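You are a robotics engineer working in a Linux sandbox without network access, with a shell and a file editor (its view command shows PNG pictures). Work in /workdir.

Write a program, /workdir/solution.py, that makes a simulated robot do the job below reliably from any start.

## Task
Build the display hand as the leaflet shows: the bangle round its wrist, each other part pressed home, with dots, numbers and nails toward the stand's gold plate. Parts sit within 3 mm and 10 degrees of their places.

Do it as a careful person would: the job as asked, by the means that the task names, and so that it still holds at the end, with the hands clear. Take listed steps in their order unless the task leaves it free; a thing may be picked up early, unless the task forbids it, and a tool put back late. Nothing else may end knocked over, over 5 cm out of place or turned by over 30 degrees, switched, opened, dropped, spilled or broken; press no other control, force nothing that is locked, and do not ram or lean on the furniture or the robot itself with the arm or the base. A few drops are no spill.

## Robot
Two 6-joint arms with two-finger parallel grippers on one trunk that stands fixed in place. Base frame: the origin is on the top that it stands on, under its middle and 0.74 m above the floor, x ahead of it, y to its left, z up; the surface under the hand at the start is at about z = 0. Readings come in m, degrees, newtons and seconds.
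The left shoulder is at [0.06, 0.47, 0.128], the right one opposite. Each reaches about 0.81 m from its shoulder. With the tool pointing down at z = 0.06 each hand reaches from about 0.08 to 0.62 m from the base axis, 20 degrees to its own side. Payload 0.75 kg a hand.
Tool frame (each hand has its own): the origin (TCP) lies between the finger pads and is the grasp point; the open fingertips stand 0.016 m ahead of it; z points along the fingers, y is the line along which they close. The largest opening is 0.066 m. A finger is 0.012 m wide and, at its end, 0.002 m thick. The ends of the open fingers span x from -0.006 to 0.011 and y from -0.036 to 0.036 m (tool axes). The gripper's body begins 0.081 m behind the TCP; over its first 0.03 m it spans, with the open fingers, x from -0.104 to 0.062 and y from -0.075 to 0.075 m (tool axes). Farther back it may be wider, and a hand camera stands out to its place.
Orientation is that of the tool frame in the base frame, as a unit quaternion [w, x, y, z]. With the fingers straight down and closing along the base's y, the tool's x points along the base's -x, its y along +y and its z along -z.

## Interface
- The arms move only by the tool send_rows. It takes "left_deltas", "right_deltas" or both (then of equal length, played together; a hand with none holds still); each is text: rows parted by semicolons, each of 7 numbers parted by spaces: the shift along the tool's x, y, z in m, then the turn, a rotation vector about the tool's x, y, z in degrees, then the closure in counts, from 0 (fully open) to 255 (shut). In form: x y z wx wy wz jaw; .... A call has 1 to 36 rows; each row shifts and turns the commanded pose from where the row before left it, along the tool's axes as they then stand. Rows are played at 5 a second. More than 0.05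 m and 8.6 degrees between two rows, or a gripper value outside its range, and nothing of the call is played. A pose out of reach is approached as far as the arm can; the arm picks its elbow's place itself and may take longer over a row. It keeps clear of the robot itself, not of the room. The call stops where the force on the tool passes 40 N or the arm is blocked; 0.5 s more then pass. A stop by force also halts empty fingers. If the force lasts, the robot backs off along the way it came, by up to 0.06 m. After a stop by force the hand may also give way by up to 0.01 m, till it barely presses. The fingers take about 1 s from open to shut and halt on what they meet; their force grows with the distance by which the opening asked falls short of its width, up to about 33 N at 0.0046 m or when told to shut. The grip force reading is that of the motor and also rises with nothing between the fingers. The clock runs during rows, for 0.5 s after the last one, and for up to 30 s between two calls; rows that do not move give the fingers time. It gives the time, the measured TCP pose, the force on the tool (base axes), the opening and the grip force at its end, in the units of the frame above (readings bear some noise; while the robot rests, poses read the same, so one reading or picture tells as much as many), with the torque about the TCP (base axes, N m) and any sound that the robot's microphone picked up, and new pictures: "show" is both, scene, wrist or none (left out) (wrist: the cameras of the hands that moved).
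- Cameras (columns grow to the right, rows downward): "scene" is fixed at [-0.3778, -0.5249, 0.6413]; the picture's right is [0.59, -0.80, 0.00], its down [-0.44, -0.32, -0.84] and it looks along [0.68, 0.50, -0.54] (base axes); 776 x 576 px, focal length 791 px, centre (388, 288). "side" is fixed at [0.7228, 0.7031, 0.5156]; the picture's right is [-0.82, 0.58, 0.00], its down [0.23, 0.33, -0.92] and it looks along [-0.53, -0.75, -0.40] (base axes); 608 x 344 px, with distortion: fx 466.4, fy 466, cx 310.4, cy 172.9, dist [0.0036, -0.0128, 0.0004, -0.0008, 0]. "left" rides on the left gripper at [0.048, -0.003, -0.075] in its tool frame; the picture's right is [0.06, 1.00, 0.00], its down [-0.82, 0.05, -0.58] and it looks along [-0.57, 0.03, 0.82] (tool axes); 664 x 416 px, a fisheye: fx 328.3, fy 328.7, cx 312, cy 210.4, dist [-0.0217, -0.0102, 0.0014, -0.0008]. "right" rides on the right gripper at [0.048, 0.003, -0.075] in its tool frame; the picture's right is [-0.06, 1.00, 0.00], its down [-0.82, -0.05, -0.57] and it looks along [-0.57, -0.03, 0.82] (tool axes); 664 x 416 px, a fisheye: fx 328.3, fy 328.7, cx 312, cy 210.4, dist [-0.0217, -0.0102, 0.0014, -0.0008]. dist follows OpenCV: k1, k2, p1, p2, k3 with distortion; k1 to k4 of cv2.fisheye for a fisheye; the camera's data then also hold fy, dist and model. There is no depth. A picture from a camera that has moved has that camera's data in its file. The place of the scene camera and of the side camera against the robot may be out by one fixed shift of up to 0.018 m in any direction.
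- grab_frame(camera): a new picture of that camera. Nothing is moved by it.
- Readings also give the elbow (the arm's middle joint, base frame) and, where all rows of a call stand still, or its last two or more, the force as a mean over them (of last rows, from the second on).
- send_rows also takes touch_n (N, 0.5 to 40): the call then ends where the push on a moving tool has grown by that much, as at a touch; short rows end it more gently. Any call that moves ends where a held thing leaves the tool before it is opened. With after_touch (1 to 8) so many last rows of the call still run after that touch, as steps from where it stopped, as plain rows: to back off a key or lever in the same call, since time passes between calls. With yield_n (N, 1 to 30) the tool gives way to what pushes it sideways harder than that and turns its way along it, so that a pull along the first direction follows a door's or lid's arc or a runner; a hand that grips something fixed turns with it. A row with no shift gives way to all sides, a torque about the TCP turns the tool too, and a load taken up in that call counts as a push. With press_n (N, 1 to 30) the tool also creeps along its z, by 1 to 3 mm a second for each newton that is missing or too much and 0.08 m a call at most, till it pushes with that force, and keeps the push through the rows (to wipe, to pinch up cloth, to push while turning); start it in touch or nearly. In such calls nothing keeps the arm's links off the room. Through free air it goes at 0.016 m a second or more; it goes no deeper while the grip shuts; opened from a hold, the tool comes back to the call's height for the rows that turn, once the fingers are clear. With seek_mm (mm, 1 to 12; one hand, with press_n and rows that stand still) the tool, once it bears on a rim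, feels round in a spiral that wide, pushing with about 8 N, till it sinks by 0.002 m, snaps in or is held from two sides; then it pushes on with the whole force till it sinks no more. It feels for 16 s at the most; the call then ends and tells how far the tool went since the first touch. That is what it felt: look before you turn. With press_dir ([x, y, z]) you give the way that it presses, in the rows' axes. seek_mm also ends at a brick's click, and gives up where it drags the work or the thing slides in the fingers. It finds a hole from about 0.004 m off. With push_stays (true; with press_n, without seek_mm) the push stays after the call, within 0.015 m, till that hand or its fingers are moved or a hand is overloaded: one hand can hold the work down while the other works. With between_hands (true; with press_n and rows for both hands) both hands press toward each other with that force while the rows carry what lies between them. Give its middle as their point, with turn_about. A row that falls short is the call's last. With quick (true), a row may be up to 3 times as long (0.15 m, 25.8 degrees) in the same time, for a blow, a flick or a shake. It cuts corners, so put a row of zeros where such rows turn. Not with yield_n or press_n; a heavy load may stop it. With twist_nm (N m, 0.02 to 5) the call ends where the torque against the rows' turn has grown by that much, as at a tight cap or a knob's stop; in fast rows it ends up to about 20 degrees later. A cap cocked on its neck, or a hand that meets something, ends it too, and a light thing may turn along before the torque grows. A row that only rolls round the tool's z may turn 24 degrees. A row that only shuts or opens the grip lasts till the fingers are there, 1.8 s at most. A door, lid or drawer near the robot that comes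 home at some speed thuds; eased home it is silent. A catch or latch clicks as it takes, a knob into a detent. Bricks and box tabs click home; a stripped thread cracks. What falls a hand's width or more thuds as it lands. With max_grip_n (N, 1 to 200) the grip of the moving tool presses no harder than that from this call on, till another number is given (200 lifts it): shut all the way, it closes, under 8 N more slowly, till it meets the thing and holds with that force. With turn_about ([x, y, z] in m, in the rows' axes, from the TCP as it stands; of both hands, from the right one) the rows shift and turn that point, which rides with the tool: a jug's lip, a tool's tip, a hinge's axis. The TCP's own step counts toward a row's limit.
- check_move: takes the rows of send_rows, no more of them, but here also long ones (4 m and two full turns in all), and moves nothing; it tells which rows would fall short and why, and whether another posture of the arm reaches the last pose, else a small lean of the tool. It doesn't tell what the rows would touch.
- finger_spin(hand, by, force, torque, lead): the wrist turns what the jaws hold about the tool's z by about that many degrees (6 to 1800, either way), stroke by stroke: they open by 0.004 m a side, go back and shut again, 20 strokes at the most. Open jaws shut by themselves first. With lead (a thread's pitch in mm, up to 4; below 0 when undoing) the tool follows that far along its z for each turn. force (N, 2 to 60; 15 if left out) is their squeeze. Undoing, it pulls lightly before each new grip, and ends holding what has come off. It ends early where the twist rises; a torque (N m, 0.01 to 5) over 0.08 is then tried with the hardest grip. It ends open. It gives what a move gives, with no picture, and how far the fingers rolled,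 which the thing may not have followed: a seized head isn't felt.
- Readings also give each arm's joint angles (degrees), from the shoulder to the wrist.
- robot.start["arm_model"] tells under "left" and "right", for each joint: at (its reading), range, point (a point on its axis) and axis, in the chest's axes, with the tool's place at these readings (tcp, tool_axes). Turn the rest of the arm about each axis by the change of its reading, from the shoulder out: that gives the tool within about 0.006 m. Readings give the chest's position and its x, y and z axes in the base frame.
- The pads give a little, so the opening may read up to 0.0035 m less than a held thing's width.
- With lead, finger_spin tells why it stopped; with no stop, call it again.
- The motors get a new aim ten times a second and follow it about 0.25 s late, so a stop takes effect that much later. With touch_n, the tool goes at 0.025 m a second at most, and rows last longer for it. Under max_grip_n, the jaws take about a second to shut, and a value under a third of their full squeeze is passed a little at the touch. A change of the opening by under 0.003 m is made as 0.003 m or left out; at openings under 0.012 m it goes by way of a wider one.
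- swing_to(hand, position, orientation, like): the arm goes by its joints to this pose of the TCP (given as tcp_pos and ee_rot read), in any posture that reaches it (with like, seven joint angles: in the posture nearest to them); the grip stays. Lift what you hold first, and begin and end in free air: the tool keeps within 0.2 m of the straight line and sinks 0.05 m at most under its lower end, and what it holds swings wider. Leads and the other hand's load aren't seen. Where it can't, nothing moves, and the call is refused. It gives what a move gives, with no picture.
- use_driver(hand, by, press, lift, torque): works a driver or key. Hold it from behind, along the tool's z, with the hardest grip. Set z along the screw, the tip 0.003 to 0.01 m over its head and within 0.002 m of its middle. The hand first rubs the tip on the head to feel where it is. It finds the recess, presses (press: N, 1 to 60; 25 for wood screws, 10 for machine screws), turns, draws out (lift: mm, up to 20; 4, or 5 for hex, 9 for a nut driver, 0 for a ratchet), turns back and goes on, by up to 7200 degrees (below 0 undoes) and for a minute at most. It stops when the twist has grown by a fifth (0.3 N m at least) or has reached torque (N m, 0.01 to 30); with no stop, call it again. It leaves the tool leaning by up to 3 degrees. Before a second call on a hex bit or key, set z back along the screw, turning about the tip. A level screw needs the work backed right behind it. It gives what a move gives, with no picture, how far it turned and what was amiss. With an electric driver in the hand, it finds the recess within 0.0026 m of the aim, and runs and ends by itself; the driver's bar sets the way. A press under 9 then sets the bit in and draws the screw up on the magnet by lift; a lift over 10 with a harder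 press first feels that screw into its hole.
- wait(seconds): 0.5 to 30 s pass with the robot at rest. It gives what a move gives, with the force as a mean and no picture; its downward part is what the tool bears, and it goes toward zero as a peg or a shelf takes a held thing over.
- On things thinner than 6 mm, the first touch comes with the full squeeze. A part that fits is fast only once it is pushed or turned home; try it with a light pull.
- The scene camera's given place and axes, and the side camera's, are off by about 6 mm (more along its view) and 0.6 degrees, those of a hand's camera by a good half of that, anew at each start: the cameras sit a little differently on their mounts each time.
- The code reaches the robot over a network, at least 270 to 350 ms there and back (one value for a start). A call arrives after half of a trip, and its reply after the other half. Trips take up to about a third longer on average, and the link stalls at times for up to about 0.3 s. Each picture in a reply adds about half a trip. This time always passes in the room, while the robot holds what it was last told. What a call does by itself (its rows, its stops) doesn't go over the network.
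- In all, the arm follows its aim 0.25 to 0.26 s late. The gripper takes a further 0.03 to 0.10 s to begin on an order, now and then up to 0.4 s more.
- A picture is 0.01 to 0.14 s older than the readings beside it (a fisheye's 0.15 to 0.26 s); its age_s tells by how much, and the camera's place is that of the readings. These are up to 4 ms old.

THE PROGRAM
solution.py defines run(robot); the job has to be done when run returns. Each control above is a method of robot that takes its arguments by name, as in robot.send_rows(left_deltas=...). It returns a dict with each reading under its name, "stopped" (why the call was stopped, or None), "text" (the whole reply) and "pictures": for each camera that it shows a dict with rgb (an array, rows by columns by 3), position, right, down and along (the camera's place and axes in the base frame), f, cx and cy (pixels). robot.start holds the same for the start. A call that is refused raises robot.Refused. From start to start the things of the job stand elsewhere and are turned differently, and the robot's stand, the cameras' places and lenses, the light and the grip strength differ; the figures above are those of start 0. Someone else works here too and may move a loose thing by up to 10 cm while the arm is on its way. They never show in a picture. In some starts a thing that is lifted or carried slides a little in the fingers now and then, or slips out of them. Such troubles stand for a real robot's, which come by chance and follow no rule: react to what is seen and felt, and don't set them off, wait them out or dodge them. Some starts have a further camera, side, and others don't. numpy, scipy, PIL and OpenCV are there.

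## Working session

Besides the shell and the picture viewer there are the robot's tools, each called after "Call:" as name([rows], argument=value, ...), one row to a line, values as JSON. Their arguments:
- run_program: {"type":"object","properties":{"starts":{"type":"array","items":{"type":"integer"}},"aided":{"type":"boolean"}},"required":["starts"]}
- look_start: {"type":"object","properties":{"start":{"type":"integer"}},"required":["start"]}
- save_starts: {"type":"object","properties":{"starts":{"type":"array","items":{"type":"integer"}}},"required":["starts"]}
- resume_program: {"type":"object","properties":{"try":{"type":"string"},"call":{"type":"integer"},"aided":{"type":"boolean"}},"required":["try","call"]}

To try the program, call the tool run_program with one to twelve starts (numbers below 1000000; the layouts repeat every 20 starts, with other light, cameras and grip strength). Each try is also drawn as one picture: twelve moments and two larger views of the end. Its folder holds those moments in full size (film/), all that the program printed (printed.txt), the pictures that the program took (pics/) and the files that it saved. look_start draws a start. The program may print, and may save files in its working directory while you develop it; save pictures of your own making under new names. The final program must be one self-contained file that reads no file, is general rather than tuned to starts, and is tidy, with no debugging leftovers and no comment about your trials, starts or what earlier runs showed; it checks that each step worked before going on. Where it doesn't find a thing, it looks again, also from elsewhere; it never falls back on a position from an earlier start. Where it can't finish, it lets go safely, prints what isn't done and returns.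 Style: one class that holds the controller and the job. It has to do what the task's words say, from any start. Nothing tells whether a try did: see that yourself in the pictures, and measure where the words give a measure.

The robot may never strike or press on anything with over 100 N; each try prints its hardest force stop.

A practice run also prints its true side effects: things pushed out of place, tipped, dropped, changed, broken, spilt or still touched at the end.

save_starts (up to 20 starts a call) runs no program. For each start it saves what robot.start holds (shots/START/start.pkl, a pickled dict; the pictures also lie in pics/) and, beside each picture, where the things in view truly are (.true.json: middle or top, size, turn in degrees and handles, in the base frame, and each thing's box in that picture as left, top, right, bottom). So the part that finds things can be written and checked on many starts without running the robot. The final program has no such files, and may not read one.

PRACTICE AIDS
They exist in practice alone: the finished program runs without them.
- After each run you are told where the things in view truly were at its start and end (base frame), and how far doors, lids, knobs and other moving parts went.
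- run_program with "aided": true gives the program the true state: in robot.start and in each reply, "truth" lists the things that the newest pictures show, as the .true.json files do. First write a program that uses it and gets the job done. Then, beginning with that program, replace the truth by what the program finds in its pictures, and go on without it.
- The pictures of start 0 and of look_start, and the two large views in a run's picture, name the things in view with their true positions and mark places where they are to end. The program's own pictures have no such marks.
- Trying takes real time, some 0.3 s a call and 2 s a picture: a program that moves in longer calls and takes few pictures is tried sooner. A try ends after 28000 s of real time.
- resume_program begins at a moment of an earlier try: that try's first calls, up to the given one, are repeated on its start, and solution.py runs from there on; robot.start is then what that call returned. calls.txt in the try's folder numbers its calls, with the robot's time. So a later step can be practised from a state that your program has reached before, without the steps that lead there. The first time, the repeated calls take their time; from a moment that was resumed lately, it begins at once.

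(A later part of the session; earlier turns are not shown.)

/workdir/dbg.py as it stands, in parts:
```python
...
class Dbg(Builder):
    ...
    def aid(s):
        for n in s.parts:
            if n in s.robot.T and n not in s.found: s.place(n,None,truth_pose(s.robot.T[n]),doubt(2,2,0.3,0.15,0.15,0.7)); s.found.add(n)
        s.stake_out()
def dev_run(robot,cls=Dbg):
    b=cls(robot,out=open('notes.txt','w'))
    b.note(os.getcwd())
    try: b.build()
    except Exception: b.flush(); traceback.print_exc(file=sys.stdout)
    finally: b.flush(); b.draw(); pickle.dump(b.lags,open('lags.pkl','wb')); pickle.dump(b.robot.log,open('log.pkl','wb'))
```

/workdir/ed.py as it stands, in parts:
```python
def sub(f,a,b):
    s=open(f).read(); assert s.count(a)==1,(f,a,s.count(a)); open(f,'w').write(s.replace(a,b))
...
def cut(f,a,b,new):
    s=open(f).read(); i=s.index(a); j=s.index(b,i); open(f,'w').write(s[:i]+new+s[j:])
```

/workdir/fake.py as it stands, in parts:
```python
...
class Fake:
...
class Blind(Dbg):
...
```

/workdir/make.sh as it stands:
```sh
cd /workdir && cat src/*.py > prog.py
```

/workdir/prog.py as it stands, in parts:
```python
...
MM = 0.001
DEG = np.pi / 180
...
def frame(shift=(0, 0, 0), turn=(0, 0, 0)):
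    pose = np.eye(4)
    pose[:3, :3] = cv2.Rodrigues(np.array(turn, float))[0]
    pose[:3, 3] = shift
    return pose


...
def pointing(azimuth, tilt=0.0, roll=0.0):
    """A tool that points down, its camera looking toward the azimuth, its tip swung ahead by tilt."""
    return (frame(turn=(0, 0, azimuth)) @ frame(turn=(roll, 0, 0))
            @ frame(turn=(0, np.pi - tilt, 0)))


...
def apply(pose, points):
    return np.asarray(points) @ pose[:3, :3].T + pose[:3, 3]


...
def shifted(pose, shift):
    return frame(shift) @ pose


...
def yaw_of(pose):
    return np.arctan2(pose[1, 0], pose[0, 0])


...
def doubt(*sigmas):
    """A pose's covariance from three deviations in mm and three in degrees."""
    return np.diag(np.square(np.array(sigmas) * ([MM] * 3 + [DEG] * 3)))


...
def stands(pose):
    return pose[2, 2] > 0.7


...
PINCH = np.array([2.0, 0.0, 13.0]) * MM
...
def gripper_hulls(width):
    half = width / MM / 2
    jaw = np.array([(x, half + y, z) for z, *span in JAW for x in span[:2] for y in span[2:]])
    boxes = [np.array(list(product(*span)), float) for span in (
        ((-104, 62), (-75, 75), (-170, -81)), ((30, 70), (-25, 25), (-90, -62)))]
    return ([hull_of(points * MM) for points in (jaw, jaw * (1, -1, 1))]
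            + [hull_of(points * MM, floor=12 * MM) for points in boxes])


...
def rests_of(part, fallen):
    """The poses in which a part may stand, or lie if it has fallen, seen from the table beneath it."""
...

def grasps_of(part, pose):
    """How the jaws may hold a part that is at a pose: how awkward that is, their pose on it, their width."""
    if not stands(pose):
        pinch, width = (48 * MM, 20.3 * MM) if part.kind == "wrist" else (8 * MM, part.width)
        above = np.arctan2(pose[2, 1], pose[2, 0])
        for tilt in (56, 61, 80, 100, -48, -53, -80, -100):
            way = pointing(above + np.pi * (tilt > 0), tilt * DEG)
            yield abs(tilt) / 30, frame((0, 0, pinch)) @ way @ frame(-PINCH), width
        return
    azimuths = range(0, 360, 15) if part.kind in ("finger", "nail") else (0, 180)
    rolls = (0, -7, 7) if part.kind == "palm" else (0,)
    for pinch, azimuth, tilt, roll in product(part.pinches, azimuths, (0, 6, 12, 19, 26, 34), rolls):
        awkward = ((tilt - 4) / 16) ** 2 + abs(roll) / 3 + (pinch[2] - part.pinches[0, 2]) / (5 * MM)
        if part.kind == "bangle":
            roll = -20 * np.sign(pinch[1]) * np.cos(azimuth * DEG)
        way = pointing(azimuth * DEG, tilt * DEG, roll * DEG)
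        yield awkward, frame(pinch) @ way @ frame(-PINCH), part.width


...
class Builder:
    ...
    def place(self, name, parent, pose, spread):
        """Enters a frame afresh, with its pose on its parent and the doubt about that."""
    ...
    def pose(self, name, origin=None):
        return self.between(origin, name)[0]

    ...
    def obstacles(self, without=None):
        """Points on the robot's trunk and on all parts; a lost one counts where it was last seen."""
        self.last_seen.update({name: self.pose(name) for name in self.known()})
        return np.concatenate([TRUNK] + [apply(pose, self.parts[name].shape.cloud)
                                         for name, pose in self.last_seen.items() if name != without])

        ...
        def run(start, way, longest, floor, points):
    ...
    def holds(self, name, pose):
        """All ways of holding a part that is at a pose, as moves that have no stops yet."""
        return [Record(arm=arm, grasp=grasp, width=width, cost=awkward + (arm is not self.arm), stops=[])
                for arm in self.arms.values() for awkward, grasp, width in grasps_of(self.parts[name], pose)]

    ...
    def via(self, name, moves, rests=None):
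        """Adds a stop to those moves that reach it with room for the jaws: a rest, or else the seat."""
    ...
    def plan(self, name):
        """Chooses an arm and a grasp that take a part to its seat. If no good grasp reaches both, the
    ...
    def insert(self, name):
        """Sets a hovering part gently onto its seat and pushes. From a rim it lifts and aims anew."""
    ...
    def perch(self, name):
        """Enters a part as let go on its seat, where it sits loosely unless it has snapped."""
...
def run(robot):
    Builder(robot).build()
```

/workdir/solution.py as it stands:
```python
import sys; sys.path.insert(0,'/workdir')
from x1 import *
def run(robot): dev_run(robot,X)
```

```bash
cd /workdir && cat src/f_job.py src/g_main.py; cat x1.py; cat ed.py
```

```text
    # ------------------------------------------------------------ taking and carrying

    def approach(self, name, grasp):
        """Takes the empty jaws to a pose on a part, with one more look at it on the way."""
        jaws, over = self.arm.jaws, frame(UP * 9 * MM)
        self.snapped = False
        self.shunned.append(self.pose(name) @ grasp)
        way = inverse(self.pose(name)) @ self.outside(over @ self.pose(name) @ grasp)[::-1]
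        self.travel(self.pose(name) @ way[0])
        self.look(name)
        self.stake_out()
        goal = self.pose(name) @ grasp
        self.go(*self.pose(name) @ way, over @ goal)
        self.dip(self.arm.asked)
        self.settle(jaws, over @ goal, 1 * MM)
        self.sink(jaws, goal[2, 3] - 1.2 * MM * (name == "bangle"), 6 * MM)
        self.note('  at', step_to(goal, self.pose(jaws)) / U, 'q', self.arm.joints / DEG)  #dbg
        if np.abs(step_to(self.pose(jaws), goal)[:3]).max() > 3 * MM:
            raise RuntimeError("the jaws do not get to it")
        self.shunned.pop()

    def take(self, name, grasp):
        """Shuts the jaws on a part."""
        arm, width = self.arm, self.move.width
        arm.opening = width + 2 * SPARE[self.parts[name].kind][0]
        self.approach(name, grasp)
        self.grip(0.0)
        self.note('gripped', '%.1f' % (arm.width / MM), 'want %.1f' % (width / MM), 'F', arm.force, step_to(grasp, self.pose(arm.jaws, name)) / U)  #dbg
        if not -3.5 * MM < arm.width - width < 2.5 * MM:
            self.misses.append(self.pose(name))
            self.lose(name)
            raise RuntimeError("the jaws missed it")
        held, rates = self.between(arm.jaws, name)
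        unsure = np.diag([0, 0, 0, 0, 0, rates[5] @ self.cov @ rates[5]])
        held[1, 3] -= (held @ grasp @ frame(PINCH))[1, 3]
        self.load = name
        self.place(name, arm.jaws, held, unsure)
        self.loosen(name, self.in_jaws(name, doubt(0.7, 0.3, 0.9, 5 if name == "bangle" else 0.8, 1.5, 1)))

    def pick(self, name):
        self.move = self.plan(name)
        while self.move.arm is not self.arm:
            self.use(self.move.arm)
            self.move = self.plan(name)
        self.spin(name, yaw_of(inverse(self.pose(name)) @ self.move.stops[0].pose))
        self.take(name, self.move.grasp)
        lifted = shifted(self.pose(self.arm.jaws), UP * LIFT)
        self.go(lifted, *self.outside(lifted))
        self.look()

    def target(self, goal):
        """The pose for the held part at a goal. The bangle keeps the slant it has in the jaws."""
        if self.load != "bangle":
            return goal
        slant, pinch = self.move.grasp @ self.pose(self.load, self.arm.jaws), apply(self.move.grasp, PINCH)
        return goal @ shifted(slant, pinch - apply(slant, pinch))

    def way_in(self, goal):
        """Poses that lead the jaws from free air to where the held part is at a goal."""
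        there = self.target(goal) @ self.pose(self.arm.jaws, self.load)
        return self.outside(there)[::-1] + [there]

    def carry(self, goal):
        way = self.way_in(goal)
        self.note('  way', [(p[:3, 3] - way[-1][:3, 3]) / MM for p in way[:-1]])  #dbg
        self.travel(way[0])
        self.go(*way)

    def set_down(self, name, rest):
        """Stands the held part down gently and draws back. Where it then is has to be seen anew."""
        self.shunned.append(rest @ self.move.grasp)
        self.carry(shifted(rest, UP * (LIFT + GAP)))
        self.shunned.pop()
        self.dip(self.arm.asked)
        self.settle(name, self.target(shifted(rest, UP * LIFT)), (0.55 if name in DIGITS else 2) * MM)
        self.sink(name, self.target(rest)[2, 3] - 6 * MM, 3 * MM)
        self.note('  down', step_to(self.target(rest), self.pose(name)) / U, 'F', self.arm.force)  #dbg
        if name in DIGITS and apart(self.pose(name), rest) > 6 * MM:
            raise RuntimeError("it does not go back into its tray")
        self.lose(name)
        self.grip(self.move.width + 2 * SPARE[self.parts[name].kind][0])
        self.withdraw()

    def put_back(self, name):
        hold = Record(arm=self.arm, grasp=self.move.grasp, width=self.move.width, cost=0, stops=[])
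        move = self.cheapest(name, self.via(name, [hold], self.free_rests(name)))
        if move is None:
            raise RuntimeError("there is no place to set it down")
        self.set_down(name, move.stops[0].pose)

    def showing_pose(self, name, entry):
        """A pose near the entry from which the camera sees much of the held part and of its host."""
        arm, host = self.arm, self.parts[name].host
        bulk, cloud = self.load_of(0), self.obstacles(name)
        mount, held = (self.pose(key, arm.jaws) for key in (arm.camera, name))

        def worth(pose):
            if self.reaches(arm, pose) is None or clearance(pose, bulk, cloud) < ROOM:
                return -1
            back = inverse(pose @ mount)
            scene = {key: (self.parts[key].shape, back @ self.pose(key)) for key in ["stand"] + self.built}
            scene[name] = (self.parts[name].shape, back @ pose @ held)
            return np.prod([10 + len(outline(arm.view, *scene[key], [scene[other] for other in scene
                                                                     if other != key]).cue)
                            for key in (name, host)])

        return max([entry] + [shifted(entry, (0.03 * np.cos(a), 0.03 * np.sin(a), 0.005))
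                              for a in np.arange(8) * np.pi / 4], key=worth)

    def check_hold(self):
        """Looks at the work and at the held part, which may both have shifted. True unless it is askew."""
        self.loosen("stand", doubt(0.4, 0.4, 0, 0, 0, 0.3))
        return self.load not in self.look("stand")

    def bring(self, name):
        """Takes the held part to hover over its seat, with a good look at both on the way."""
        height = self.parts[name].depth + 2 * GAP
        self.travel(self.showing_pose(name, self.way_in(self.seat(name, height))[0]))
        self.check_hold()
        self.carry(self.seat(name, height))

    # ------------------------------------------------------------ fitting

    def proud(self, name):
        """How far a part stands off its seat."""
        return (inverse(self.seat(name)) @ self.pose(name))[2, 3]

    def insert(self, name):
        """Sets a hovering part gently onto its seat and pushes. From a rim it lifts and aims anew."""
        arm, part = self.arm, self.parts[name]
        hovering, entered = arm.asked, max(part.depth - 4.5 * MM, 6.6 * MM)
        spacing = np.array([2.2, 1.5] if name == "palm" else [1.2, 1.2]) * MM
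        for count, (x, y, turn) in enumerate(AIMS):
            if count in (1, 4, 7):
                self.withdraw()
                self.bring(name)
                hovering = arm.asked
            self.dip(hovering)
            if not self.check_hold() and count and part.kind == "nail":
                break
            goal = self.seat(name, part.depth + GAP) @ upright(*spacing * (x, y), 0, turn * DEG)
            self.settle(name, goal, 0.55 * MM)
            self.dbg_truth(name)  #dbg
            hovering = arm.asked
            self.sink(name, self.seat(name)[2, 3], 3 * MM)
            aside = np.hypot(*step_to(goal, self.pose(name))[:2])
            self.note('  sunk', step_to(self.seat(name), self.pose(name)) / U, 'F', arm.force)  #dbg
            if not self.snapped: self.dbg_truth(name)  #dbg
            if self.snapped or aside < 1.1 * MM or self.proud(name) < entered:
                limit = entered if count < 2 else max(entered, part.depth - 2.2 * MM)
                self.push(name, goal, lambda: not -2.5 * MM < self.proud(name) < limit)
            if not self.snapped and self.proud(name) < entered:
                askew = name in self.look() and part.kind == "nail"
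                self.dbg_truth(name, False)  #dbg
                if not askew and self.proud(name) < (3.5 * MM if part.kind == "nail" else entered):
                    return
            if self.snapped:
                return
            self.dip(hovering)
        self.shunned.append(self.seat(name) @ self.move.grasp)
        raise RuntimeError("it does not go onto its seat")

    def lower(self, name):
        """Threads the hovering bangle over the wrist and sets it down on the stand."""
        self.dip(self.arm.asked)
        self.check_hold()
        for start, end in ((self.parts[name].depth + GAP, 46 * MM), (46 * MM, 0.5 * MM)):
            self.settle(name, self.target(self.seat(name, start)), 1 * MM)
            self.sink(name, self.target(self.seat(name, end))[2, 3], 6 * MM)
        self.note('  sunk', step_to(self.target(self.seat(name)), self.pose(name)) / U, 'F', self.arm.force)  #dbg
        if self.pose(name)[2, 3] > self.target(self.seat(name, 20 * MM))[2, 3]:
            raise RuntimeError("it does not go over the wrist")

    def perch(self, name):
        """Enters a part as let go on its seat, where it sits loosely unless it has snapped."""
        part = self.parts[name]
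        if name == "bangle":
            self.place(name, part.host, part.seat, doubt(1.5, 3, 0.7, 1, 1, 1))
        elif self.snapped:
            self.place(name, part.host, part.seat, doubt(0.3, 0.3, 0.4, 0.5, 0.5, 1.5))
        else:
            self.place(name, part.host, shifted(part.seat, UP * 3 * MM), doubt(0.7, 0.7, 2.5, 3, 3, 3))

    def release(self, name):
        """Lets go of a part on its seat, draws back and looks how it sits."""
        part, pose, cloud = self.parts[name], self.pose(self.arm.jaws), self.obstacles()
        self.load = None
        self.grip(max(part.width + 2 * (SPARE[part.kind][1] + np.array([0, 1, 2, 3.5]) * MM),
                      key=lambda width: clearance(pose, self.bulk(width), cloud)))
        self.perch(name)
        self.loosen("stand", doubt(1.5, 1.5, 0, 0, 0, 1.5))
        self.withdraw()
        self.look("stand")
        self.note('seated', name, step_to(self.seat(name), self.pose(name)) / U, self.snapped)  #dbg

    def reach_down(self, name, height, azimuths):
        """Sets the jaws' tips on a part's axis, at a height on it, as upright as they reach."""
        arm = self.arm
        bulk, cloud = self.bulk(arm.opening), self.obstacles(name)
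        for tilt, azimuth in product((0, 6, 12, 19, 26), azimuths):
            grasp = frame(UP * height) @ pointing(azimuth * DEG, tilt * DEG) @ frame(-TIPS)
            pose = self.pose(name) @ grasp
            joints = self.reaches(arm, shifted(pose, UP * 20 * MM))
            if joints is not None and joints[2] > 35 * DEG and self.way_out(arm, pose, bulk, cloud):
                return self.approach(name, grasp)
        raise RuntimeError("its top is out of reach")

    def centre(self, name):
        """Spreads the jaws inside the bangle till it lies evenly round the wrist."""
        for within in (1.1 * MM, 1.6 * MM, 2 * MM):
            self.note('  bangle at', step_to(self.seat(name), self.pose(name)) / U)  #dbg
            if np.all(np.abs(step_to(self.seat(name), self.pose(name))[1:3]) < (within, 2 * MM)):
                return
            self.arm.opening = 45 * MM
            self.reach_down("wrist", 5 * MM, (0, 180))
            self.grip(51 * MM)
            self.grip(45 * MM)
            self.perch(name)
            self.loosen("stand", doubt(1, 1, 0, 0, 0, 1))
            self.withdraw()
            self.look(name)

    def tamp(self, name):
        """Presses again on a part that has not snapped: on its top, or a nail with a new, higher grip.
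        If that won't do, it is to be taken off."""
        part, jaws = self.parts[name], self.arm.jaws
        if part.kind == "nail":
            self.take(name, shifted(self.move.grasp, UP * 6 * MM))
            self.push(name, self.pose(name), lambda: self.proud(name) < -6 * MM)
            self.release(name)
        else:
            self.arm.opening, top = 0.0, part.shape.cloud[:, 2].max()
            self.reach_down(name, top + 2 * MM, range(0, 360, 30))
            self.sink(jaws, self.pose(jaws)[2, 3] - 10 * MM, 3 * MM)
            self.push(name, self.pose(name), lambda: self.pose(jaws, name)[2, 3] < top + 10 * MM)
            self.withdraw()
        if not self.snapped:
            self.hang(name, None)
            self.strayed[name] = self.pose(name)
            raise RuntimeError("it has not snapped home")
        self.perch(name)

    # ------------------------------------------------------------ the whole job

    def back_off(self):
        """Lets go of what is fast or was missed, and takes the hand into free air."""
        if self.load and self.snapped:
            self.release(self.load)
        if self.load is None and self.arm.opening == 0:
            self.grip(self.arm.width + 8 * MM)
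        self.withdraw()
        self.go(*self.wriggle(self.pose(self.arm.jaws), 2 * ROOM))

    def advance(self, name, attempt):
        """Takes a part on from wherever it now is. True once it is home."""
        if "stand" not in self.homes:
            self.use(self.arms["left"])
        if not self.locate("stand"):
            raise RuntimeError("the stand is nowhere to be seen")
        if self.load and (name not in DIGITS or attempt % 3 == 0):
            self.put_back(name)
        for other in self.fellows(name) if attempt == 0 else [name]:
            self.locate(other)
        if name not in self.found:
            raise RuntimeError("it is nowhere to be seen")
        if self.nodes[name].parent is None:
            self.pick(name)
            if not self.move.stops[1].seated:
                self.set_down(name, self.move.stops[1].pose)
                return False
        if self.load:
            self.bring(name)
            (self.lower if name == "bangle" else self.insert)(name)
            self.release(name)
        self.use(self.move.arm)
        if name == "bangle":
            self.centre(name)
        elif not self.snapped:
            self.tamp(name)
        self.built.append(name)
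        return True

    def clear_away(self, attempt):
        """Sets down what the hand may still hold and takes it away from the work."""
        if self.load:
            self.back_off()
            self.put_back(self.load)
        self.park()
        return True

    def persist(self, label, step):
        """Repeats a step till it is done. After a mishap the hand backs off first."""
        for attempt in range(12):
            try:
                self.note('=====', label, attempt)  #dbg
                if attempt:
                    self.back_off()
                if step(attempt):
                    return True
            except (RuntimeError, self.robot.Refused) as trouble:
                print(f"{label}: {trouble}")
                self.note('TROUBLE', label, trouble)  #dbg
        return False

    def build(self):
        steps = list(self.parts)[1:]
        for name in steps:
            if not self.persist(name, partial(self.advance, name)):
                print("Not fitted:", ", ".join(steps[len(self.built):]))
                break
        self.persist("clearing away", self.clear_away)


def run(robot):
    Builder(robot).build()
from dbg import *
def lean2(part, pose, grasp):
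    if grasp[2, 2] < -0.73 or not stands(pose): return pose
    lean = frame(turn=28 * DEG * unit(np.cross((0, 0, 1), grasp[:3, 2])))
    return pose @ shifted(lean, (0, 0, -apply(lean, part.shape.cloud)[:, 2].min()))
prog.leaning=lean2
class X(Dbg):
    def tr(s,tag):
        s.look(); t=s.robot.T['palm']; s.note('T',tag,[t[k] for k in t if k in('centre','yaw','tilt','foot_top_z')],'w %.1f'%(s.arm.width/MM),'est up',s.pose('palm')[2,:3]*100)
    def grip(s,o):
        if o==0: s.tr('before')
        Dbg.grip(s,o)
        if o==0:
            s.tr('gripped')
            if s.arm.width>12*MM: s.move.width=s.arm.width
    def flat(s):
        s.pick('palm'); spot=(0.2,0.15,0.004)
        for a in s.rng.permutation(12)*30:
            rest=upright(*spot,a*DEG)@frame((0,0.05,0.012),(32*DEG,0,0))
            if s.via('palm',[Record(**{**vars(s.move),'stops':[]})],[rest]): break
        s.set_down('palm',rest); s.back_off(); s.locate('palm')
    def build(s):
        s.rng=np.random.default_rng(int(os.getcwd()[-3:])); s.use(s.arms['left']); s.locate('stand')
        prog.SPARE['palm']=(4*MM,4*MM)
        for kind,par in ('C',(135,44.5)),('W',(-51,-70)),('C',(130,42)),('W',(-49,-60)),('C',(130,44.5)),('W',(-51,-80)),('C',(126,41)):
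          try:
            s.locate('palm')
            if stands(s.pose('palm')): s.flat()
            here=s.pose('palm'); up=np.sign(here[2,1]); G=[]
            if kind=='C': G=[(frame(np.array((-54.5,0,par[1]))*MM)@pointing(up*par[0]*DEG,-90*DEG)@frame(-PINCH),24*MM)]
            else: G=[(frame(np.array((par[0]-3,0,31))*MM,(0,par[1]*DEG,0))@pointing(up*np.pi/2+np.pi*(tilt>0),tilt*DEG)@frame(-PINCH),33*MM) for tilt in(90,-90)]
            for h in gripper_hulls(32*MM): h.floor=0
            H=[Record(arm=a,grasp=g,width=w,cost=a is not s.arm,stops=[]) for g,w in G for a in s.arms.values()]
            rests=[upright(0.2,0.15,0,a*DEG) for a in range(0,360,30)] if kind=='C' else [upright(0.2,0.15,0,a*DEG)@upright(*-apply(here,(0,0,.04))[:2],0)@here for a in(100,-100)]
            ms=s.via('palm',s.via('palm',H,rests),[here])
            s.note('KIND',kind,par,'x dir %.0f'%(yaw_of(here)/DEG),[(m.arm.hand,'%.1f'%m.cost) for m in ms[:2]],len(s.via('palm',H,rests)),len(s.via('palm',H,[here])),[s.joints_for(h.arm,here@h.grasp) for h in H[:2]],'room %.1f'%(clearance(here@G[0][0],s.bulk(32*MM),s.obstacles('palm'))/MM))
            if not ms: continue
            s.move=ms[0]; s.use(s.move.arm); s.take('palm',s.move.grasp); p=s.pose(s.arm.jaws)
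            s.go(shifted(p,UP*0.06)); s.tr('lifted'); rest=s.move.stops[1].pose
            s.carry(shifted(rest,UP*0.03)); s.tr('carried'); s.dip(s.arm.asked); s.sink('palm',rest[2,3]-0.03,4*MM); s.tr('down')
            s.lose('palm'); s.grip(s.move.width+10*MM); s.back_off(); s.tr('left')
          except RuntimeError as e:
            s.note('TROUBLE',e)
            if s.load: s.lose('palm'); s.grip(0.05)
            s.back_off()
def sub(f,a,b):
    s=open(f).read(); assert s.count(a)==1,(f,a,s.count(a)); open(f,'w').write(s.replace(a,b))
A='src/a_geom.py'; C='src/c_vision.py'; D='src/d_misc.py'; E='src/e_core.py'; F='src/f_find.py'; J='src/f_job.py'; G='src/g_main.py'; B='src/b_models.py'
def cut(f,a,b,new):
    s=open(f).read(); i=s.index(a); j=s.index(b,i); open(f,'w').write(s[:i]+new+s[j:])
```

```bash
cd /workdir && python3 - <<'E'
from ed import *
sub(B,'''    if not stands(pose):
        pinch, width = (48''','''    if not stands(pose) and part.kind == "palm":
        return
    if not stands(pose):
        pinch, width = (48''')
sub(J,'''            self.misses.append(self.pose(name))
''','''            self.misses += [self.pose(name)] * (arm.width < 0.4 * width)
''')
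E
cat > final.sh <<'E'
cd /workdir && sh make.sh && grep -v '#dbg$' prog.py > solution.py && python3 -m pyflakes solution.py 2>/dev/null; python3 -c "import solution" && wc solution.py
E
cat > stub.sh <<'E'
cd /workdir && sh make.sh && printf "import sys; sys.path.insert(0,'/workdir')\nfrom dbg import *\ndef run(robot): dev_run(robot)\n" > solution.py
E
sh final.sh; grep -n "note\|dbg" solution.py; cat x1.sh
```

```text
 1872 11834 94398 solution.py
for d in runs/$1_*; do echo $d; grep -E 'KIND|\] T |TROUBLE|left the' $d/notes.txt | sed 's/array//g; s/^\[\([0-9]*\) [0-9]*\]/\1/' | tr -s ' ' | cut -c1-170; done
```

Call:
run_program(starts=[1002,1006,1010,1015])

```text
start 1002: the program ran to its end; ended at 1342 s after 654 calls; force stops 0; side effects: none; picture: runs/021_start1002/film.png
truly, at the start (base frame, m): hand stand middle [0.151, 0.002, 0.017], turned -5.0 degrees; jade bangle middle [0.19, 0.317, 0.01], turned -96.0 degrees; wrist piece middle [0.179, 0.218, 0.032], turned -96.0 degrees; palm piece middle [0.289, 0.258, 0.046], turned -96.0 degrees; thumb piece middle [0.283, -0.275, 0.031], turned -87.0 degrees; index finger piece middle [0.278, -0.164, 0.038], turned -87.0 degrees; middle finger piece middle [0.285, -0.312, 0.044], turned -87.0 degrees; ring finger piece middle [0.28, -0.201, 0.041], turned -87.0 degrees; little finger piece middle [0.282, -0.238, 0.033], turned -87.0 degrees; red nail tip middle [0.189, -0.205, 0.021], turned -87.0 degrees; pink nail tip middle [0.195, -0.316, 0.021], turned -87.0 degrees; gold nail tip middle [0.188, -0.168, 0.021], turned -87.0 degrees; purple nail tip middle [0.191, -0.242, 0.021], turned -87.0 degrees; teal nail tip middle [0.193, -0.279, 0.021], turned -87.0 degrees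; pink staff t-shirt middle [0.384, 0.496, 0.049], its own corners (two of the hem, then the upper outer ends) [[0.508, 0.501, 0.013], [0.373, 0.499, 0.005], [0.485, 0.571, 0.005], [0.458, 0.434, 0.005]], the middle of its top edge [0.247, 0.526, 0.006], 12% lying open; shirt basket middle [0.375, 0.5, 0.035], turned -90.0 degrees
truly, at the end (base frame, m): hand stand middle [0.151, 0.002, 0.017], turned -5.0 degrees; jade bangle middle [0.151, 0.003, 0.024], turned 75.0 degrees; wrist piece middle [0.151, 0.003, 0.046], turned -4.0 degrees; palm piece middle [0.139, 0.004, 0.1], turned -5.0 degrees; thumb piece middle [0.095, 0.008, 0.118], turned -5.0 degrees; index finger piece middle [0.119, 0.006, 0.163], turned -5.0 degrees; middle finger piece middle [0.14, 0.004, 0.17], turned -6.0 degrees; ring finger piece middle [0.161, 0.002, 0.166], turned -6.0 degrees; little finger piece middle [0.182, 0.001, 0.158], turned -6.0 degrees; red nail tip middle [0.095, 0.007, 0.153], turned -4.0 degrees; pink nail tip middle [0.119, 0.005, 0.204], turned -4.0 degrees; gold nail tip middle [0.139, 0.004, 0.217], turned -4.0 degrees; purple nail tip middle [0.161, 0.002, 0.21], turned -7.0 degrees; teal nail tip middle [0.182, 0.0, 0.194], turned -4.0 degrees; grey hand part tray middle [0.229, 0.265, 0.006], turned -96.0 degrees; white finger tray middle [0.234, -0.242, 0.009], turned -87.0 degrees

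start 1006: the program ran to its end; ended at 1228 s after 645 calls; force stops 0; side effects: none; picture: runs/021_start1006/film.png
truly, at the start (base frame, m): hand stand middle [0.272, -0.026, 0.017], turned -83.0 degrees; jade bangle middle [0.227, 0.298, 0.01], turned -99.0 degrees; wrist piece middle [0.212, 0.2, 0.032], turned -99.0 degrees; palm piece middle [0.324, 0.235, 0.046], turned -99.0 degrees; thumb piece middle [0.328, -0.279, 0.031], turned -79.0 degrees; index finger piece middle [0.306, -0.17, 0.038], turned -79.0 degrees; middle finger piece middle [0.335, -0.315, 0.044], turned -79.0 degrees; ring finger piece middle [0.313, -0.206, 0.041], turned -79.0 degrees; little finger piece middle [0.32, -0.243, 0.033], turned -79.0 degrees; red nail tip middle [0.224, -0.224, 0.021], turned -79.0 degrees; pink nail tip middle [0.246, -0.333, 0.021], turned -79.0 degrees; gold nail tip middle [0.217, -0.188, 0.021], turned -79.0 degrees; purple nail tip middle [0.231, -0.261, 0.021], turned -79.0 degrees; teal nail tip middle [0.239, -0.297, 0.021], turned -79.0 degrees; white finger tray middle [0.271, -0.253, 0.009], turned -79.0 degrees; display hand leaflet middle [0.551, -0.197, 0.133], turned -91.0 degrees
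truly, at the end (base frame, m): hand stand middle [0.272, -0.026, 0.017], turned -84.0 degrees; jade bangle middle [0.272, -0.027, 0.024], turned -118.0 degrees; wrist piece middle [0.273, -0.026, 0.046], turned -83.0 degrees; palm piece middle [0.272, -0.014, 0.1], turned -83.0 degrees; thumb piece middle [0.266, 0.03, 0.118], turned -83.0 degrees; index finger piece middle [0.269, 0.005, 0.163], turned -84.0 degrees; middle finger piece middle [0.272, -0.015, 0.17], turned -82.0 degrees; ring finger piece middle [0.274, -0.036, 0.166], turned -83.0 degrees; little finger piece middle [0.277, -0.057, 0.158], turned -83.0 degrees; red nail tip middle [0.266, 0.03, 0.152], turned -83.0 degrees; pink nail tip middle [0.269, 0.005, 0.204], turned -83.0 degrees; gold nail tip middle [0.271, -0.016, 0.217], turned -85.0 degrees; purple nail tip middle [0.274, -0.036, 0.21], turned -84.0 degrees; teal nail tip middle [0.276, -0.057, 0.195], turned -82.0 degrees; white finger tray middle [0.271, -0.253, 0.009], turned -78.0 degrees; grey hand part tray middle [0.264, 0.244, 0.006], turned -99.0 degrees

start 1010: the program ran to its end; ended at 1220 s after 604 calls; force stops 0; side effects: none; picture: runs/021_start1010/film.png
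truly, at the start (base frame, m): hand stand middle [0.299, -0.009, 0.017], turned 26.0 degrees; jade bangle middle [0.233, 0.296, 0.01], turned -90.0 degrees; wrist piece middle [0.233, 0.196, 0.032], turned -90.0 degrees; palm piece middle [0.338, 0.248, 0.046], turned -90.0 degrees; thumb piece middle [0.323, -0.267, 0.031], turned -84.0 degrees; index finger piece middle [0.311, -0.157, 0.038], turned -84.0 degrees; middle finger piece middle [0.327, -0.304, 0.044], turned -84.0 degrees; ring finger piece middle [0.315, -0.193, 0.041], turned -84.0 degrees; little finger piece middle [0.319, -0.23, 0.033], turned -84.0 degrees; red nail tip middle [0.225, -0.203, 0.021], turned -84.0 degrees; pink nail tip middle [0.237, -0.314, 0.021], turned -84.0 degrees; gold nail tip middle [0.221, -0.167, 0.021], turned -84.0 degrees; purple nail tip middle [0.229, -0.24, 0.021], turned -84.0 degrees; teal nail tip middle [0.233, -0.277, 0.021], turned -84.0 degrees; white finger tray middle [0.269, -0.236, 0.009], turned -84.0 degrees; display hand leaflet middle [0.539, -0.158, 0.133], turned -93.0 degrees
truly, at the end (base frame, m): hand stand middle [0.3, -0.009, 0.017], turned 26.0 degrees; jade bangle middle [0.302, -0.009, 0.024], turned -3.0 degrees; wrist piece middle [0.3, -0.009, 0.046], turned 26.0 degrees; palm piece middle [0.289, -0.013, 0.1], turned 25.0 degrees; thumb piece middle [0.249, -0.032, 0.118], turned 26.0 degrees; index finger piece middle [0.271, -0.022, 0.163], turned 25.0 degrees; middle finger piece middle [0.29, -0.013, 0.17], turned 25.0 degrees; ring finger piece middle [0.309, -0.004, 0.166], turned 25.0 degrees; little finger piece middle [0.328, 0.005, 0.158], turned 25.0 degrees; red nail tip middle [0.249, -0.033, 0.152], turned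 25.0 degrees; pink nail tip middle [0.271, -0.022, 0.204], turned 27.0 degrees; gold nail tip middle [0.29, -0.014, 0.217], turned 25.0 degrees; purple nail tip middle [0.309, -0.005, 0.21], turned 25.0 degrees; teal nail tip middle [0.328, 0.004, 0.195], turned 22.0 degrees; grey hand part tray middle [0.278, 0.248, 0.006], turned -90.0 degrees; white finger tray middle [0.27, -0.235, 0.009], turned -84.0 degrees

start 1015: the program ran to its end; ended at 1144 s after 574 calls; force stops 0; side effects: none; picture: runs/021_start1015/film.png
truly, at the start (base frame, m): hand stand middle [0.25, -0.054, 0.017], turned 156.0 degrees; jade bangle middle [0.284, 0.24, 0.01], turned -95.0 degrees; wrist piece middle [0.276, 0.141, 0.032], turned -95.0 degrees; palm piece middle [0.384, 0.184, 0.046], turned -95.0 degrees; thumb piece middle [0.389, -0.317, 0.031], turned -84.0 degrees; index finger piece middle [0.378, -0.206, 0.038], turned -84.0 degrees; middle finger piece middle [0.393, -0.354, 0.044], turned -84.0 degrees; ring finger piece middle [0.382, -0.243, 0.041], turned -84.0 degrees; little finger piece middle [0.386, -0.28, 0.033], turned -84.0 degrees; red nail tip middle [0.292, -0.252, 0.021], turned -84.0 degrees; pink nail tip middle [0.303, -0.363, 0.021], turned -84.0 degrees; gold nail tip middle [0.288, -0.215, 0.021], turned -84.0 degrees; purple nail tip middle [0.296, -0.289, 0.021], turned -84.0 degrees; teal nail tip middle [0.299, -0.326, 0.021], turned -84.0 degrees; grey hand part tray middle [0.325, 0.189, 0.006], turned -95.0 degrees; white finger tray middle [0.336, -0.285, 0.009], turned -84.0 degrees
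truly, at the end (base frame, m): hand stand middle [0.25, -0.054, 0.017], turned 156.0 degrees; jade bangle middle [0.248, -0.052, 0.024], turned 55.0 degrees; wrist piece middle [0.249, -0.054, 0.046], turned 157.0 degrees; palm piece middle [0.26, -0.059, 0.1], turned 157.0 degrees; thumb piece middle [0.301, -0.076, 0.118], turned 157.0 degrees; index finger piece middle [0.278, -0.067, 0.163], turned 156.0 degrees; middle finger piece middle [0.259, -0.058, 0.17], turned 157.0 degrees; ring finger piece middle [0.24, -0.05, 0.166], turned 157.0 degrees; little finger piece middle [0.22, -0.042, 0.158], turned 157.0 degrees; red nail tip middle [0.301, -0.076, 0.152], turned 156.0 degrees; pink nail tip middle [0.279, -0.066, 0.204], turned 157.0 degrees; gold nail tip middle [0.259, -0.058, 0.217], turned 154.0 degrees; purple nail tip middle [0.24, -0.05, 0.21], turned 155.0 degrees; teal nail tip middle [0.221, -0.042, 0.195], turned 156.0 degrees; white finger tray middle [0.338, -0.285, 0.009], turned -84.0 degrees; grey hand part tray middle [0.325, 0.189, 0.006], turned -95.0 degrees
```

```bash
cd /workdir && cp solution.py sol021.py && ls runs/021_start1002/film | head -20; python3 -c "
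import cv2,numpy as np
a=cv2.imread('start0/pics/000_side.png'); b=cv2.imread('start0/pics/000_scene.png'); print(a.shape,b.shape)
"; cat runs/021_*/printed.txt
```

```text
00_0s.png
01_46s.png
02_97s.png
03_140s.png
04_219s.png
05_310s.png
06_479s.png
07_665s.png
08_823s.png
09_962s.png
10_1194s.png
11_1342s.png
(344, 608, 3) (576, 776, 3)
```

View /workdir/runs/021_start1010/film.png

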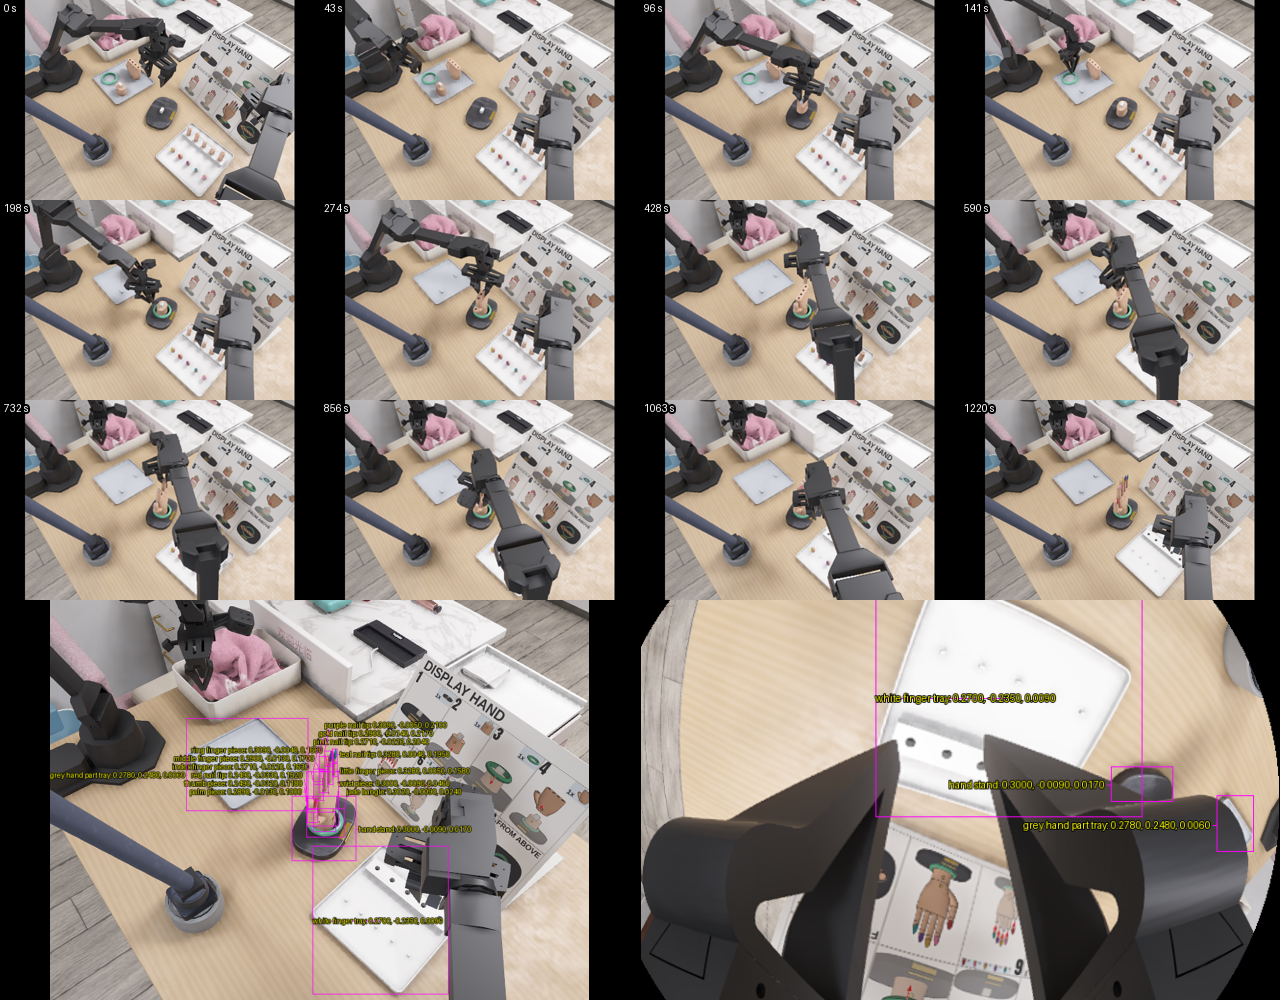

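```bash
cd /workdir && python3 -c "
import cv2,numpy as np,glob
f=sorted(glob.glob('runs/021_start1010/film/*'))
a=cv2.imread(f[0]); print(a.shape); k=a.shape[1]/270
def c(im,x,y,w,h,k=1): return cv2.resize(im[int(y*k):int((y+h)*k),int(x*k):int((x+w)*k)],(400,480),interpolation=cv2.INTER_CUBIC)
s=cv2.imread('start0/pics/000_side.png')
cv2.imwrite('v/m.png',np.hstack([c(a,100,15,70,84,k),c(cv2.imread(f[4]),80,25,70,84,k),c(s,330,0,200,240)]))
"
```

```text
(400, 640, 3)
```

View /workdir/v/m.png

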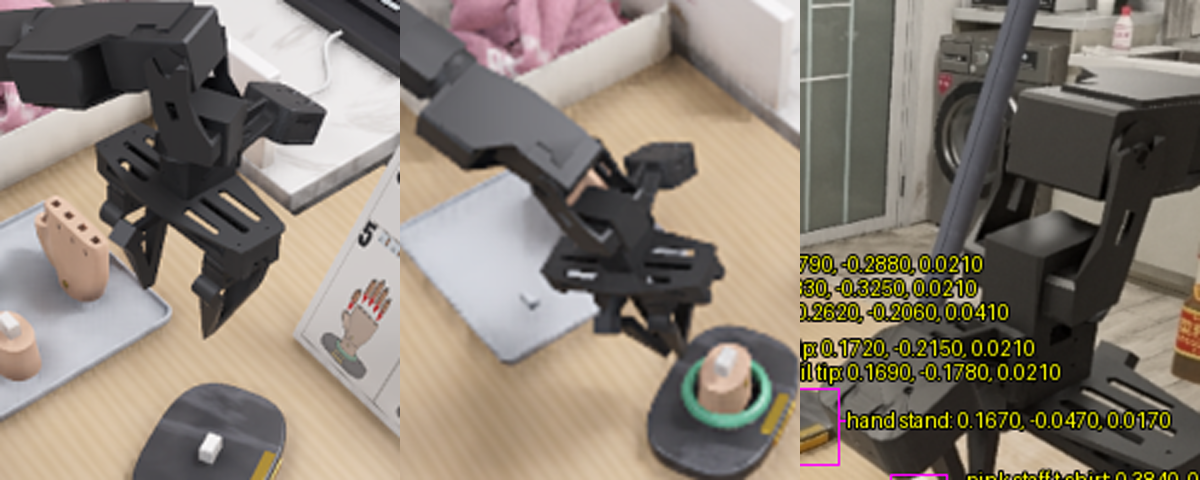

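```bash
cd /workdir && cat fake.py fk.sh; cat sm.py nt.sh; ls shots | head -30 | tr '\n' ' '
```

```text
# kinematic stand-in for the robot: checks planning and rows without the simulator
import sys,pickle,json,glob,time
from dbg import *
class Fake:
    class Refused(Exception): pass
    def __init__(s,n):
        s.start=pickle.load(open(f'/workdir/shots/{n}/start.pkl','rb')); s.t=0; s.n=n; s.tamped=False; s.ch={h:chain_of(s.start,h) for h in('left','right')}
        s.q={h:s.ch[h].rest.copy() for h in s.ch}; s.qc={h:s.q[h].copy() for h in s.ch}; s.w={h:0.066 for h in s.ch}; s.calls=0
        T={}
        for f in glob.glob(f'/workdir/shots/{n}/pics/*.true.json'):
            for t in json.load(open(f))['things']: T[t['name']]=t
        s.start['truth']=list(T.values())
    def reply(s):
        r=dict(time=s.t,stopped=None,text=''); s.calls+=1
        for h in s.ch:
            T=s.ch[h].shoulder@forward(s.ch[h],s.q[h])[0]
            r.update({h+'_tcp_pos':T[:3,3].round(4),h+'_ee_rot':np.roll(Rotation.from_matrix(T[:3,:3]).as_quat(),1).round(3),h+'_joint angles':np.insert(s.q[h]/DEG,2,0).round(1),h+'_width':s.w[h],h+'_wrist_force':[0,0,0]})
        return r
    def follow(s,h): s.q[h]=np.clip(s.q[h],s.qc[h]-LAG_RISING*1.1,s.qc[h]-LAG_FALLING*1.1)
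    def swing_to(s,hand,position,orientation,like):
        s.qc[hand]=np.array(like)[JOINTS]*DEG; s.follow(hand); s.t+=1.5; return s.reply()
    def send_rows(s,**k):
        for h in s.ch:
            for row in k.get(h+'_deltas','').split(';') if h+'_deltas' in k else []:
                v=np.array(row.split(),float); assert np.linalg.norm(v[:3])<=0.05 and np.linalg.norm(v[3:6])<=8.6
                s.qc[h]=backward(s.ch[h],moved(forward(s.ch[h],s.qc[h])[0],v[:6]*[1,1,1,DEG,DEG,DEG]),s.qc[h]); s.follow(h); s.t+=0.2
                s.w[h]=max(0.066*(1-v[6]/255),s.b.move.width if v[6]==255 else 0)
        s.t+=0.9; return s.reply()
FALL=os.environ.get('FALL','').split(',')
class Blind(Dbg):
    tamped=False
    def dbg_truth(s,*a): pass
    def look(s,*needed):
        s.arm.view=view_of(s.robot.start['pictures'][s.arm.hand]); return []
    def advance(s,name,attempt):
        s.now=name
        if name=='thumb' and not attempt: s.use(s.arms['right'])
        if name=='wrist' and not attempt: s.use(s.arms['left'])
        if name in FALL and not attempt:
            p=s.pose(name); rs=[r for r in rests_of(s.parts[name],True) if not stands(r)]; rng=np.random.default_rng(s.robot.robot.n)
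            cl=s.obstacles(name)
            while True:
                q=shifted(rs[rng.integers(len(rs))],(rng.uniform(.14,.38),rng.uniform(-.3,.3),0))
                if np.linalg.norm(cl[:,:2]-apply(q,(0,0,.025))[:2],axis=1).min()>0.05: break
            s.place(name,None,q,doubt(1,1,1,1,1,1)); s.strayed[name]=p; print('fell',name,q[:3,3].round(2),'%.0f'%(np.arctan2(q[1,2],q[0,2])/DEG))
        return Builder.advance(s,name,attempt)
    def locate(s,name):
        if name not in s.found:
            p=s.last_seen[name]; s.place(name,None,upright(*p[:2,3],0.002,yaw_of(p)) if stands(p) else s.move.stops[1].pose,doubt(1,1,1,1,1,1)); s.found.add(name)
        return True
    def push(s,name,goal,hopeless): s.snapped=s.now not in('index','ring nail') or s.tamped
    def tamp(s,name):
        s.tamped=True
        try: Builder.tamp(s,name)
        finally: s.tamped=False
    def centre(s,name):
        s.nodes[name].pose=shifted(s.nodes[name].pose,(0,0.004,0)); Builder.centre(s,name)
    def note(s,*a):
        if a[0]=='plan' and len(sys.argv)>2: print(*a)
        if a[0]=='  way' and len(sys.argv)>2: print('plan_way',s.now,*[v.round().astype(int).tolist() for v in a[1]])
        if len(sys.argv)>3: print(*a)
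        if a[0]=='TROUBLE': print(*a,traceback.extract_tb(a[2].__traceback__)[-2].name)
prog.print=lambda *a:None
if __name__=='__main__':
  for n in eval(sys.argv[1]):
    rb=Fake(n); b=rb.b=Blind(rb); b.aid(); t=time.time()
    if len(b.known())<14: print(n,'missing',set(b.parts)-set(b.known())); continue
    b.build(); print(n,len(b.built),'sim %.0f s'%rb.t,rb.calls,'calls cpu %.0f'%(time.time()-t),flush=True)
(timeout 560 python3 fake.py 'range(0,10)' v > v/f1.txt 2>&1 &  timeout 560 python3 fake.py 'range(10,20)' v > v/f2.txt 2>&1; wait); cat v/f1.txt v/f2.txt | grep -v '^plan' | awk '/sim/{printf "%s:%s/%s ",$1,$2,$4; next} {print}' | cut -c1-400; echo; grep -h '^plan ' v/f1.txt v/f2.txt | python3 -c "
import sys,re,collections
d=collections.defaultdict(list)
for l in sys.stdin: m=re.match(r'plan (.*) cost (\S+) risk (\S+)',l); d[m.group(1)].append((float(m.group(2)),float(m.group(3))))
print('; '.join('%s %.1f/%.1f r%.1f'%(k,sorted(v)[len(v)//2][0],max(v)[0],max(x[1] for x in v)) for k,v in d.items()))"
# sm.py RUN : per part: plan cost, pecks, pushes, tamps, relays, troubles
import re,glob,sys
for d in sorted(glob.glob('runs/%s_*'%sys.argv[1])):
    out={};cur=None
    for l in open(d+'/notes.txt'):
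        m=re.search(r'===== (.*) (\d+)',l)
        if m: cur=m.group(1); cur=cur[:3]+'N'*('nail' in cur); out.setdefault(cur,'')
        if cur is None: continue
        m=re.search(r'plan .* cost (\S+) risk \S+ \S+ (\w)\w* (TO)?',l)
        if m: out[cur]+='%.0f%s'%(float(m.group(1)),m.group(2))+'>'*bool(m.group(3))
        if ' sunk ' in l: out[cur]+='.'
        if ' at [' in l and 'plan' not in l and 'bangle at' not in l and '.' in out[cur].split('!')[-1]: out[cur]+='T'
        if 'TROUBLE' in l: out[cur]+='!'
        if ' slid ' in l: out[cur]+='s'
        if 'ASKEW' in l: out[cur]+='a'
    print(d.split('start')[1],' '.join(k+':'+v[:26] for k,v in out.items() if v))
# nt.sh RUN_START from to [exclude]
d=runs/$(printf %03d ${1%_*})_start${1#*_}
sed -n "/= $2/,/= $3/p" $d/notes.txt | grep -v "${4:-ZZZ}" | sed 's/^\[\([0-9]*\) [0-9]*\]/\1/' | tr -s ' ' | sed 's/\[ /[/g' | cut -c1-${5:-125}
0 1 10 11 12 13 14 15 16 17 18 19 2 3 4 5 6 7 8 9 
```

```bash
cd /workdir && python3 - <<'E'
from ed import *
sub(B,'''        ((-104, 62), (-75, 75), (-170, -81)), ((30, 70), (-25, 25), (-90, -62)))]''','''        ((-38, 38), (-75, 75), (-120, -81)), ((-104, 62), (-42, 42), (-170, -81)),
        ((30, 70), (-25, 25), (-90, -62)))]''')
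cut(B,'''    if not stands(pose) and part.kind == "palm":''','''    azimuths = range(0, 360, 15) if part.kind in''','''    if not stands(pose):
        yield from grasps_of_fallen(part, np.arctan2(pose[2, 1], pose[2, 0]))
        return
''')
sub(B,'''def grasps_of(part, pose):''','''def grasps_of_fallen(part, above):
    """The jaws come from the part's side that is above. The palm is too wide for them but at its thumb."""
    spot, width, sides = {
        "wrist": (frame((0, 0, 48 * MM)), 20.3 * MM, [0]),
        "palm": (frame((-54.3 * MM, 0, 42 * MM), (0, -20 * DEG, 0)), 23 * MM, np.sign(above) * np.array([33, 40])),
    }.get(part.kind, (frame((0, 0, 8 * MM)), part.width, [0, 22, -22]))
    for side, tilt in product(sides, (56, 61, 70, 80, 100, -48, -53, -80, -100)):
        way = pointing(above + side * DEG + np.pi * (tilt > 0), tilt * DEG)
        yield abs(tilt) / 30 + abs(side) / 20, spot @ way @ frame(-PINCH), width


def grasps_of(part, pose):''')
E
sh make.sh; cat > t60.py <<'E'
from fake import *
name=sys.argv[2]; sys.argv=sys.argv[:2]
for n in eval(sys.argv[1]):
    rb=Fake(n); b=rb.b=Blind(rb); b.aid(); rng=np.random.default_rng(n); b.arm=b.arms['left' if b.parts[name].side>0 else 'right']
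    for k in list(b.parts)[1:list(b.parts).index(name)]: b.snapped=True; b.perch(k); b.built.append(k)
    p=b.pose(name); rs=[r for r in rests_of(b.parts[name],True) if not stands(r)]; cl=b.obstacles(name); out=[]
    for _ in range(2):
        while True:
            u=rng.uniform(); c=u*p[:2,3]+(1-u)*b.pose('stand')[:2,3]+rng.normal(size=2)*.03
            q=shifted(rs[rng.integers(len(rs))],(*c,0))
            if cdist(cl[:,:2],apply(q,b.parts[name].shape.cloud)[:,:2]).min()>0.003: break
        b.place(name,None,q,doubt(1,1,1,1,1,1)); b.strayed[name]=p; t=time.time()
        try: m=b.plan(name); out.append('%s%s %.0f z%.2f x%+.0f'%(m.arm.hand[0],'U' if stands(m.stops[1].pose) else 'L',m.cost,m.grasp[2,2],np.sign(m.grasp[2,0])))
        except RuntimeError: out.append('NONE %s %.0f n%d'%(q[:2,3]/MM,yaw_of(q)/DEG,len(b.via(name,b.holds(name,q),[q]))))
        out[-1]+=' %.0fs'%(time.time()-t)
    print(n,*out,sep=' | ',flush=True)
E
(timeout 500 python3 t60.py 'range(0,8)' palm > v/f1.txt 2>&1 & timeout 500 python3 t60.py 'range(8,16)' palm > v/f2.txt 2>&1; wait); cat v/f1.txt v/f2.txt
```

```text
0 | lU 14 z-0.15 x-1 3s | lU 11 z-0.15 x-1 3s
1 | NONE [279.2 119.4] -90 n8 9s | NONE [303.1  64.3] 135 n4 8s
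2 | NONE [267.5 139.4] 30 n5 7s | NONE [177.9 123.6] -120 n8 6s
3 | NONE [198.5 123.6] -30 n7 6s | NONE [257.4  95.5] 135 n10 7s
4 | NONE [378.5 345.7] -15 n0 13s | NONE [348.1 178.6] -165 n8 12s
5 | lU 11 z-0.15 x-1 5s | lU 12 z-0.15 x-1 4s
6 | lU 18 z-0.15 x-1 10s | lU 13 z-0.15 x-1 13s
7 | NONE [304.8 186.1] 105 n4 9s | NONE [302.5 112.9] 135 n6 8s
8 | NONE [307.1 127.1] 90 n11 9s | rU 13 z-0.15 x-1 8s
9 | lU 11 z-0.15 x-1 9s | NONE [333.7 231.8] 90 n4 13s
10 | lU 13 z-0.15 x-1 6s | lU 22 z-0.15 x-1 8s
11 | NONE [365.6  54.2] -60 n8 10s | NONE [387.3 101.4] 180 n3 13s
12 | NONE [347.7 180.1] 75 n0 10s | lU 21 z-0.15 x-1 10s
13 | lU 11 z-0.15 x-1 3s | lU 13 z-0.15 x-1 3s
14 | NONE [279.4 147.2] 120 n12 9s | NONE [323.5 149.2] 120 n10 8s
15 | lU 26 z-0.15 x-1 10s | lU 12 z-0.15 x-1 11s
```

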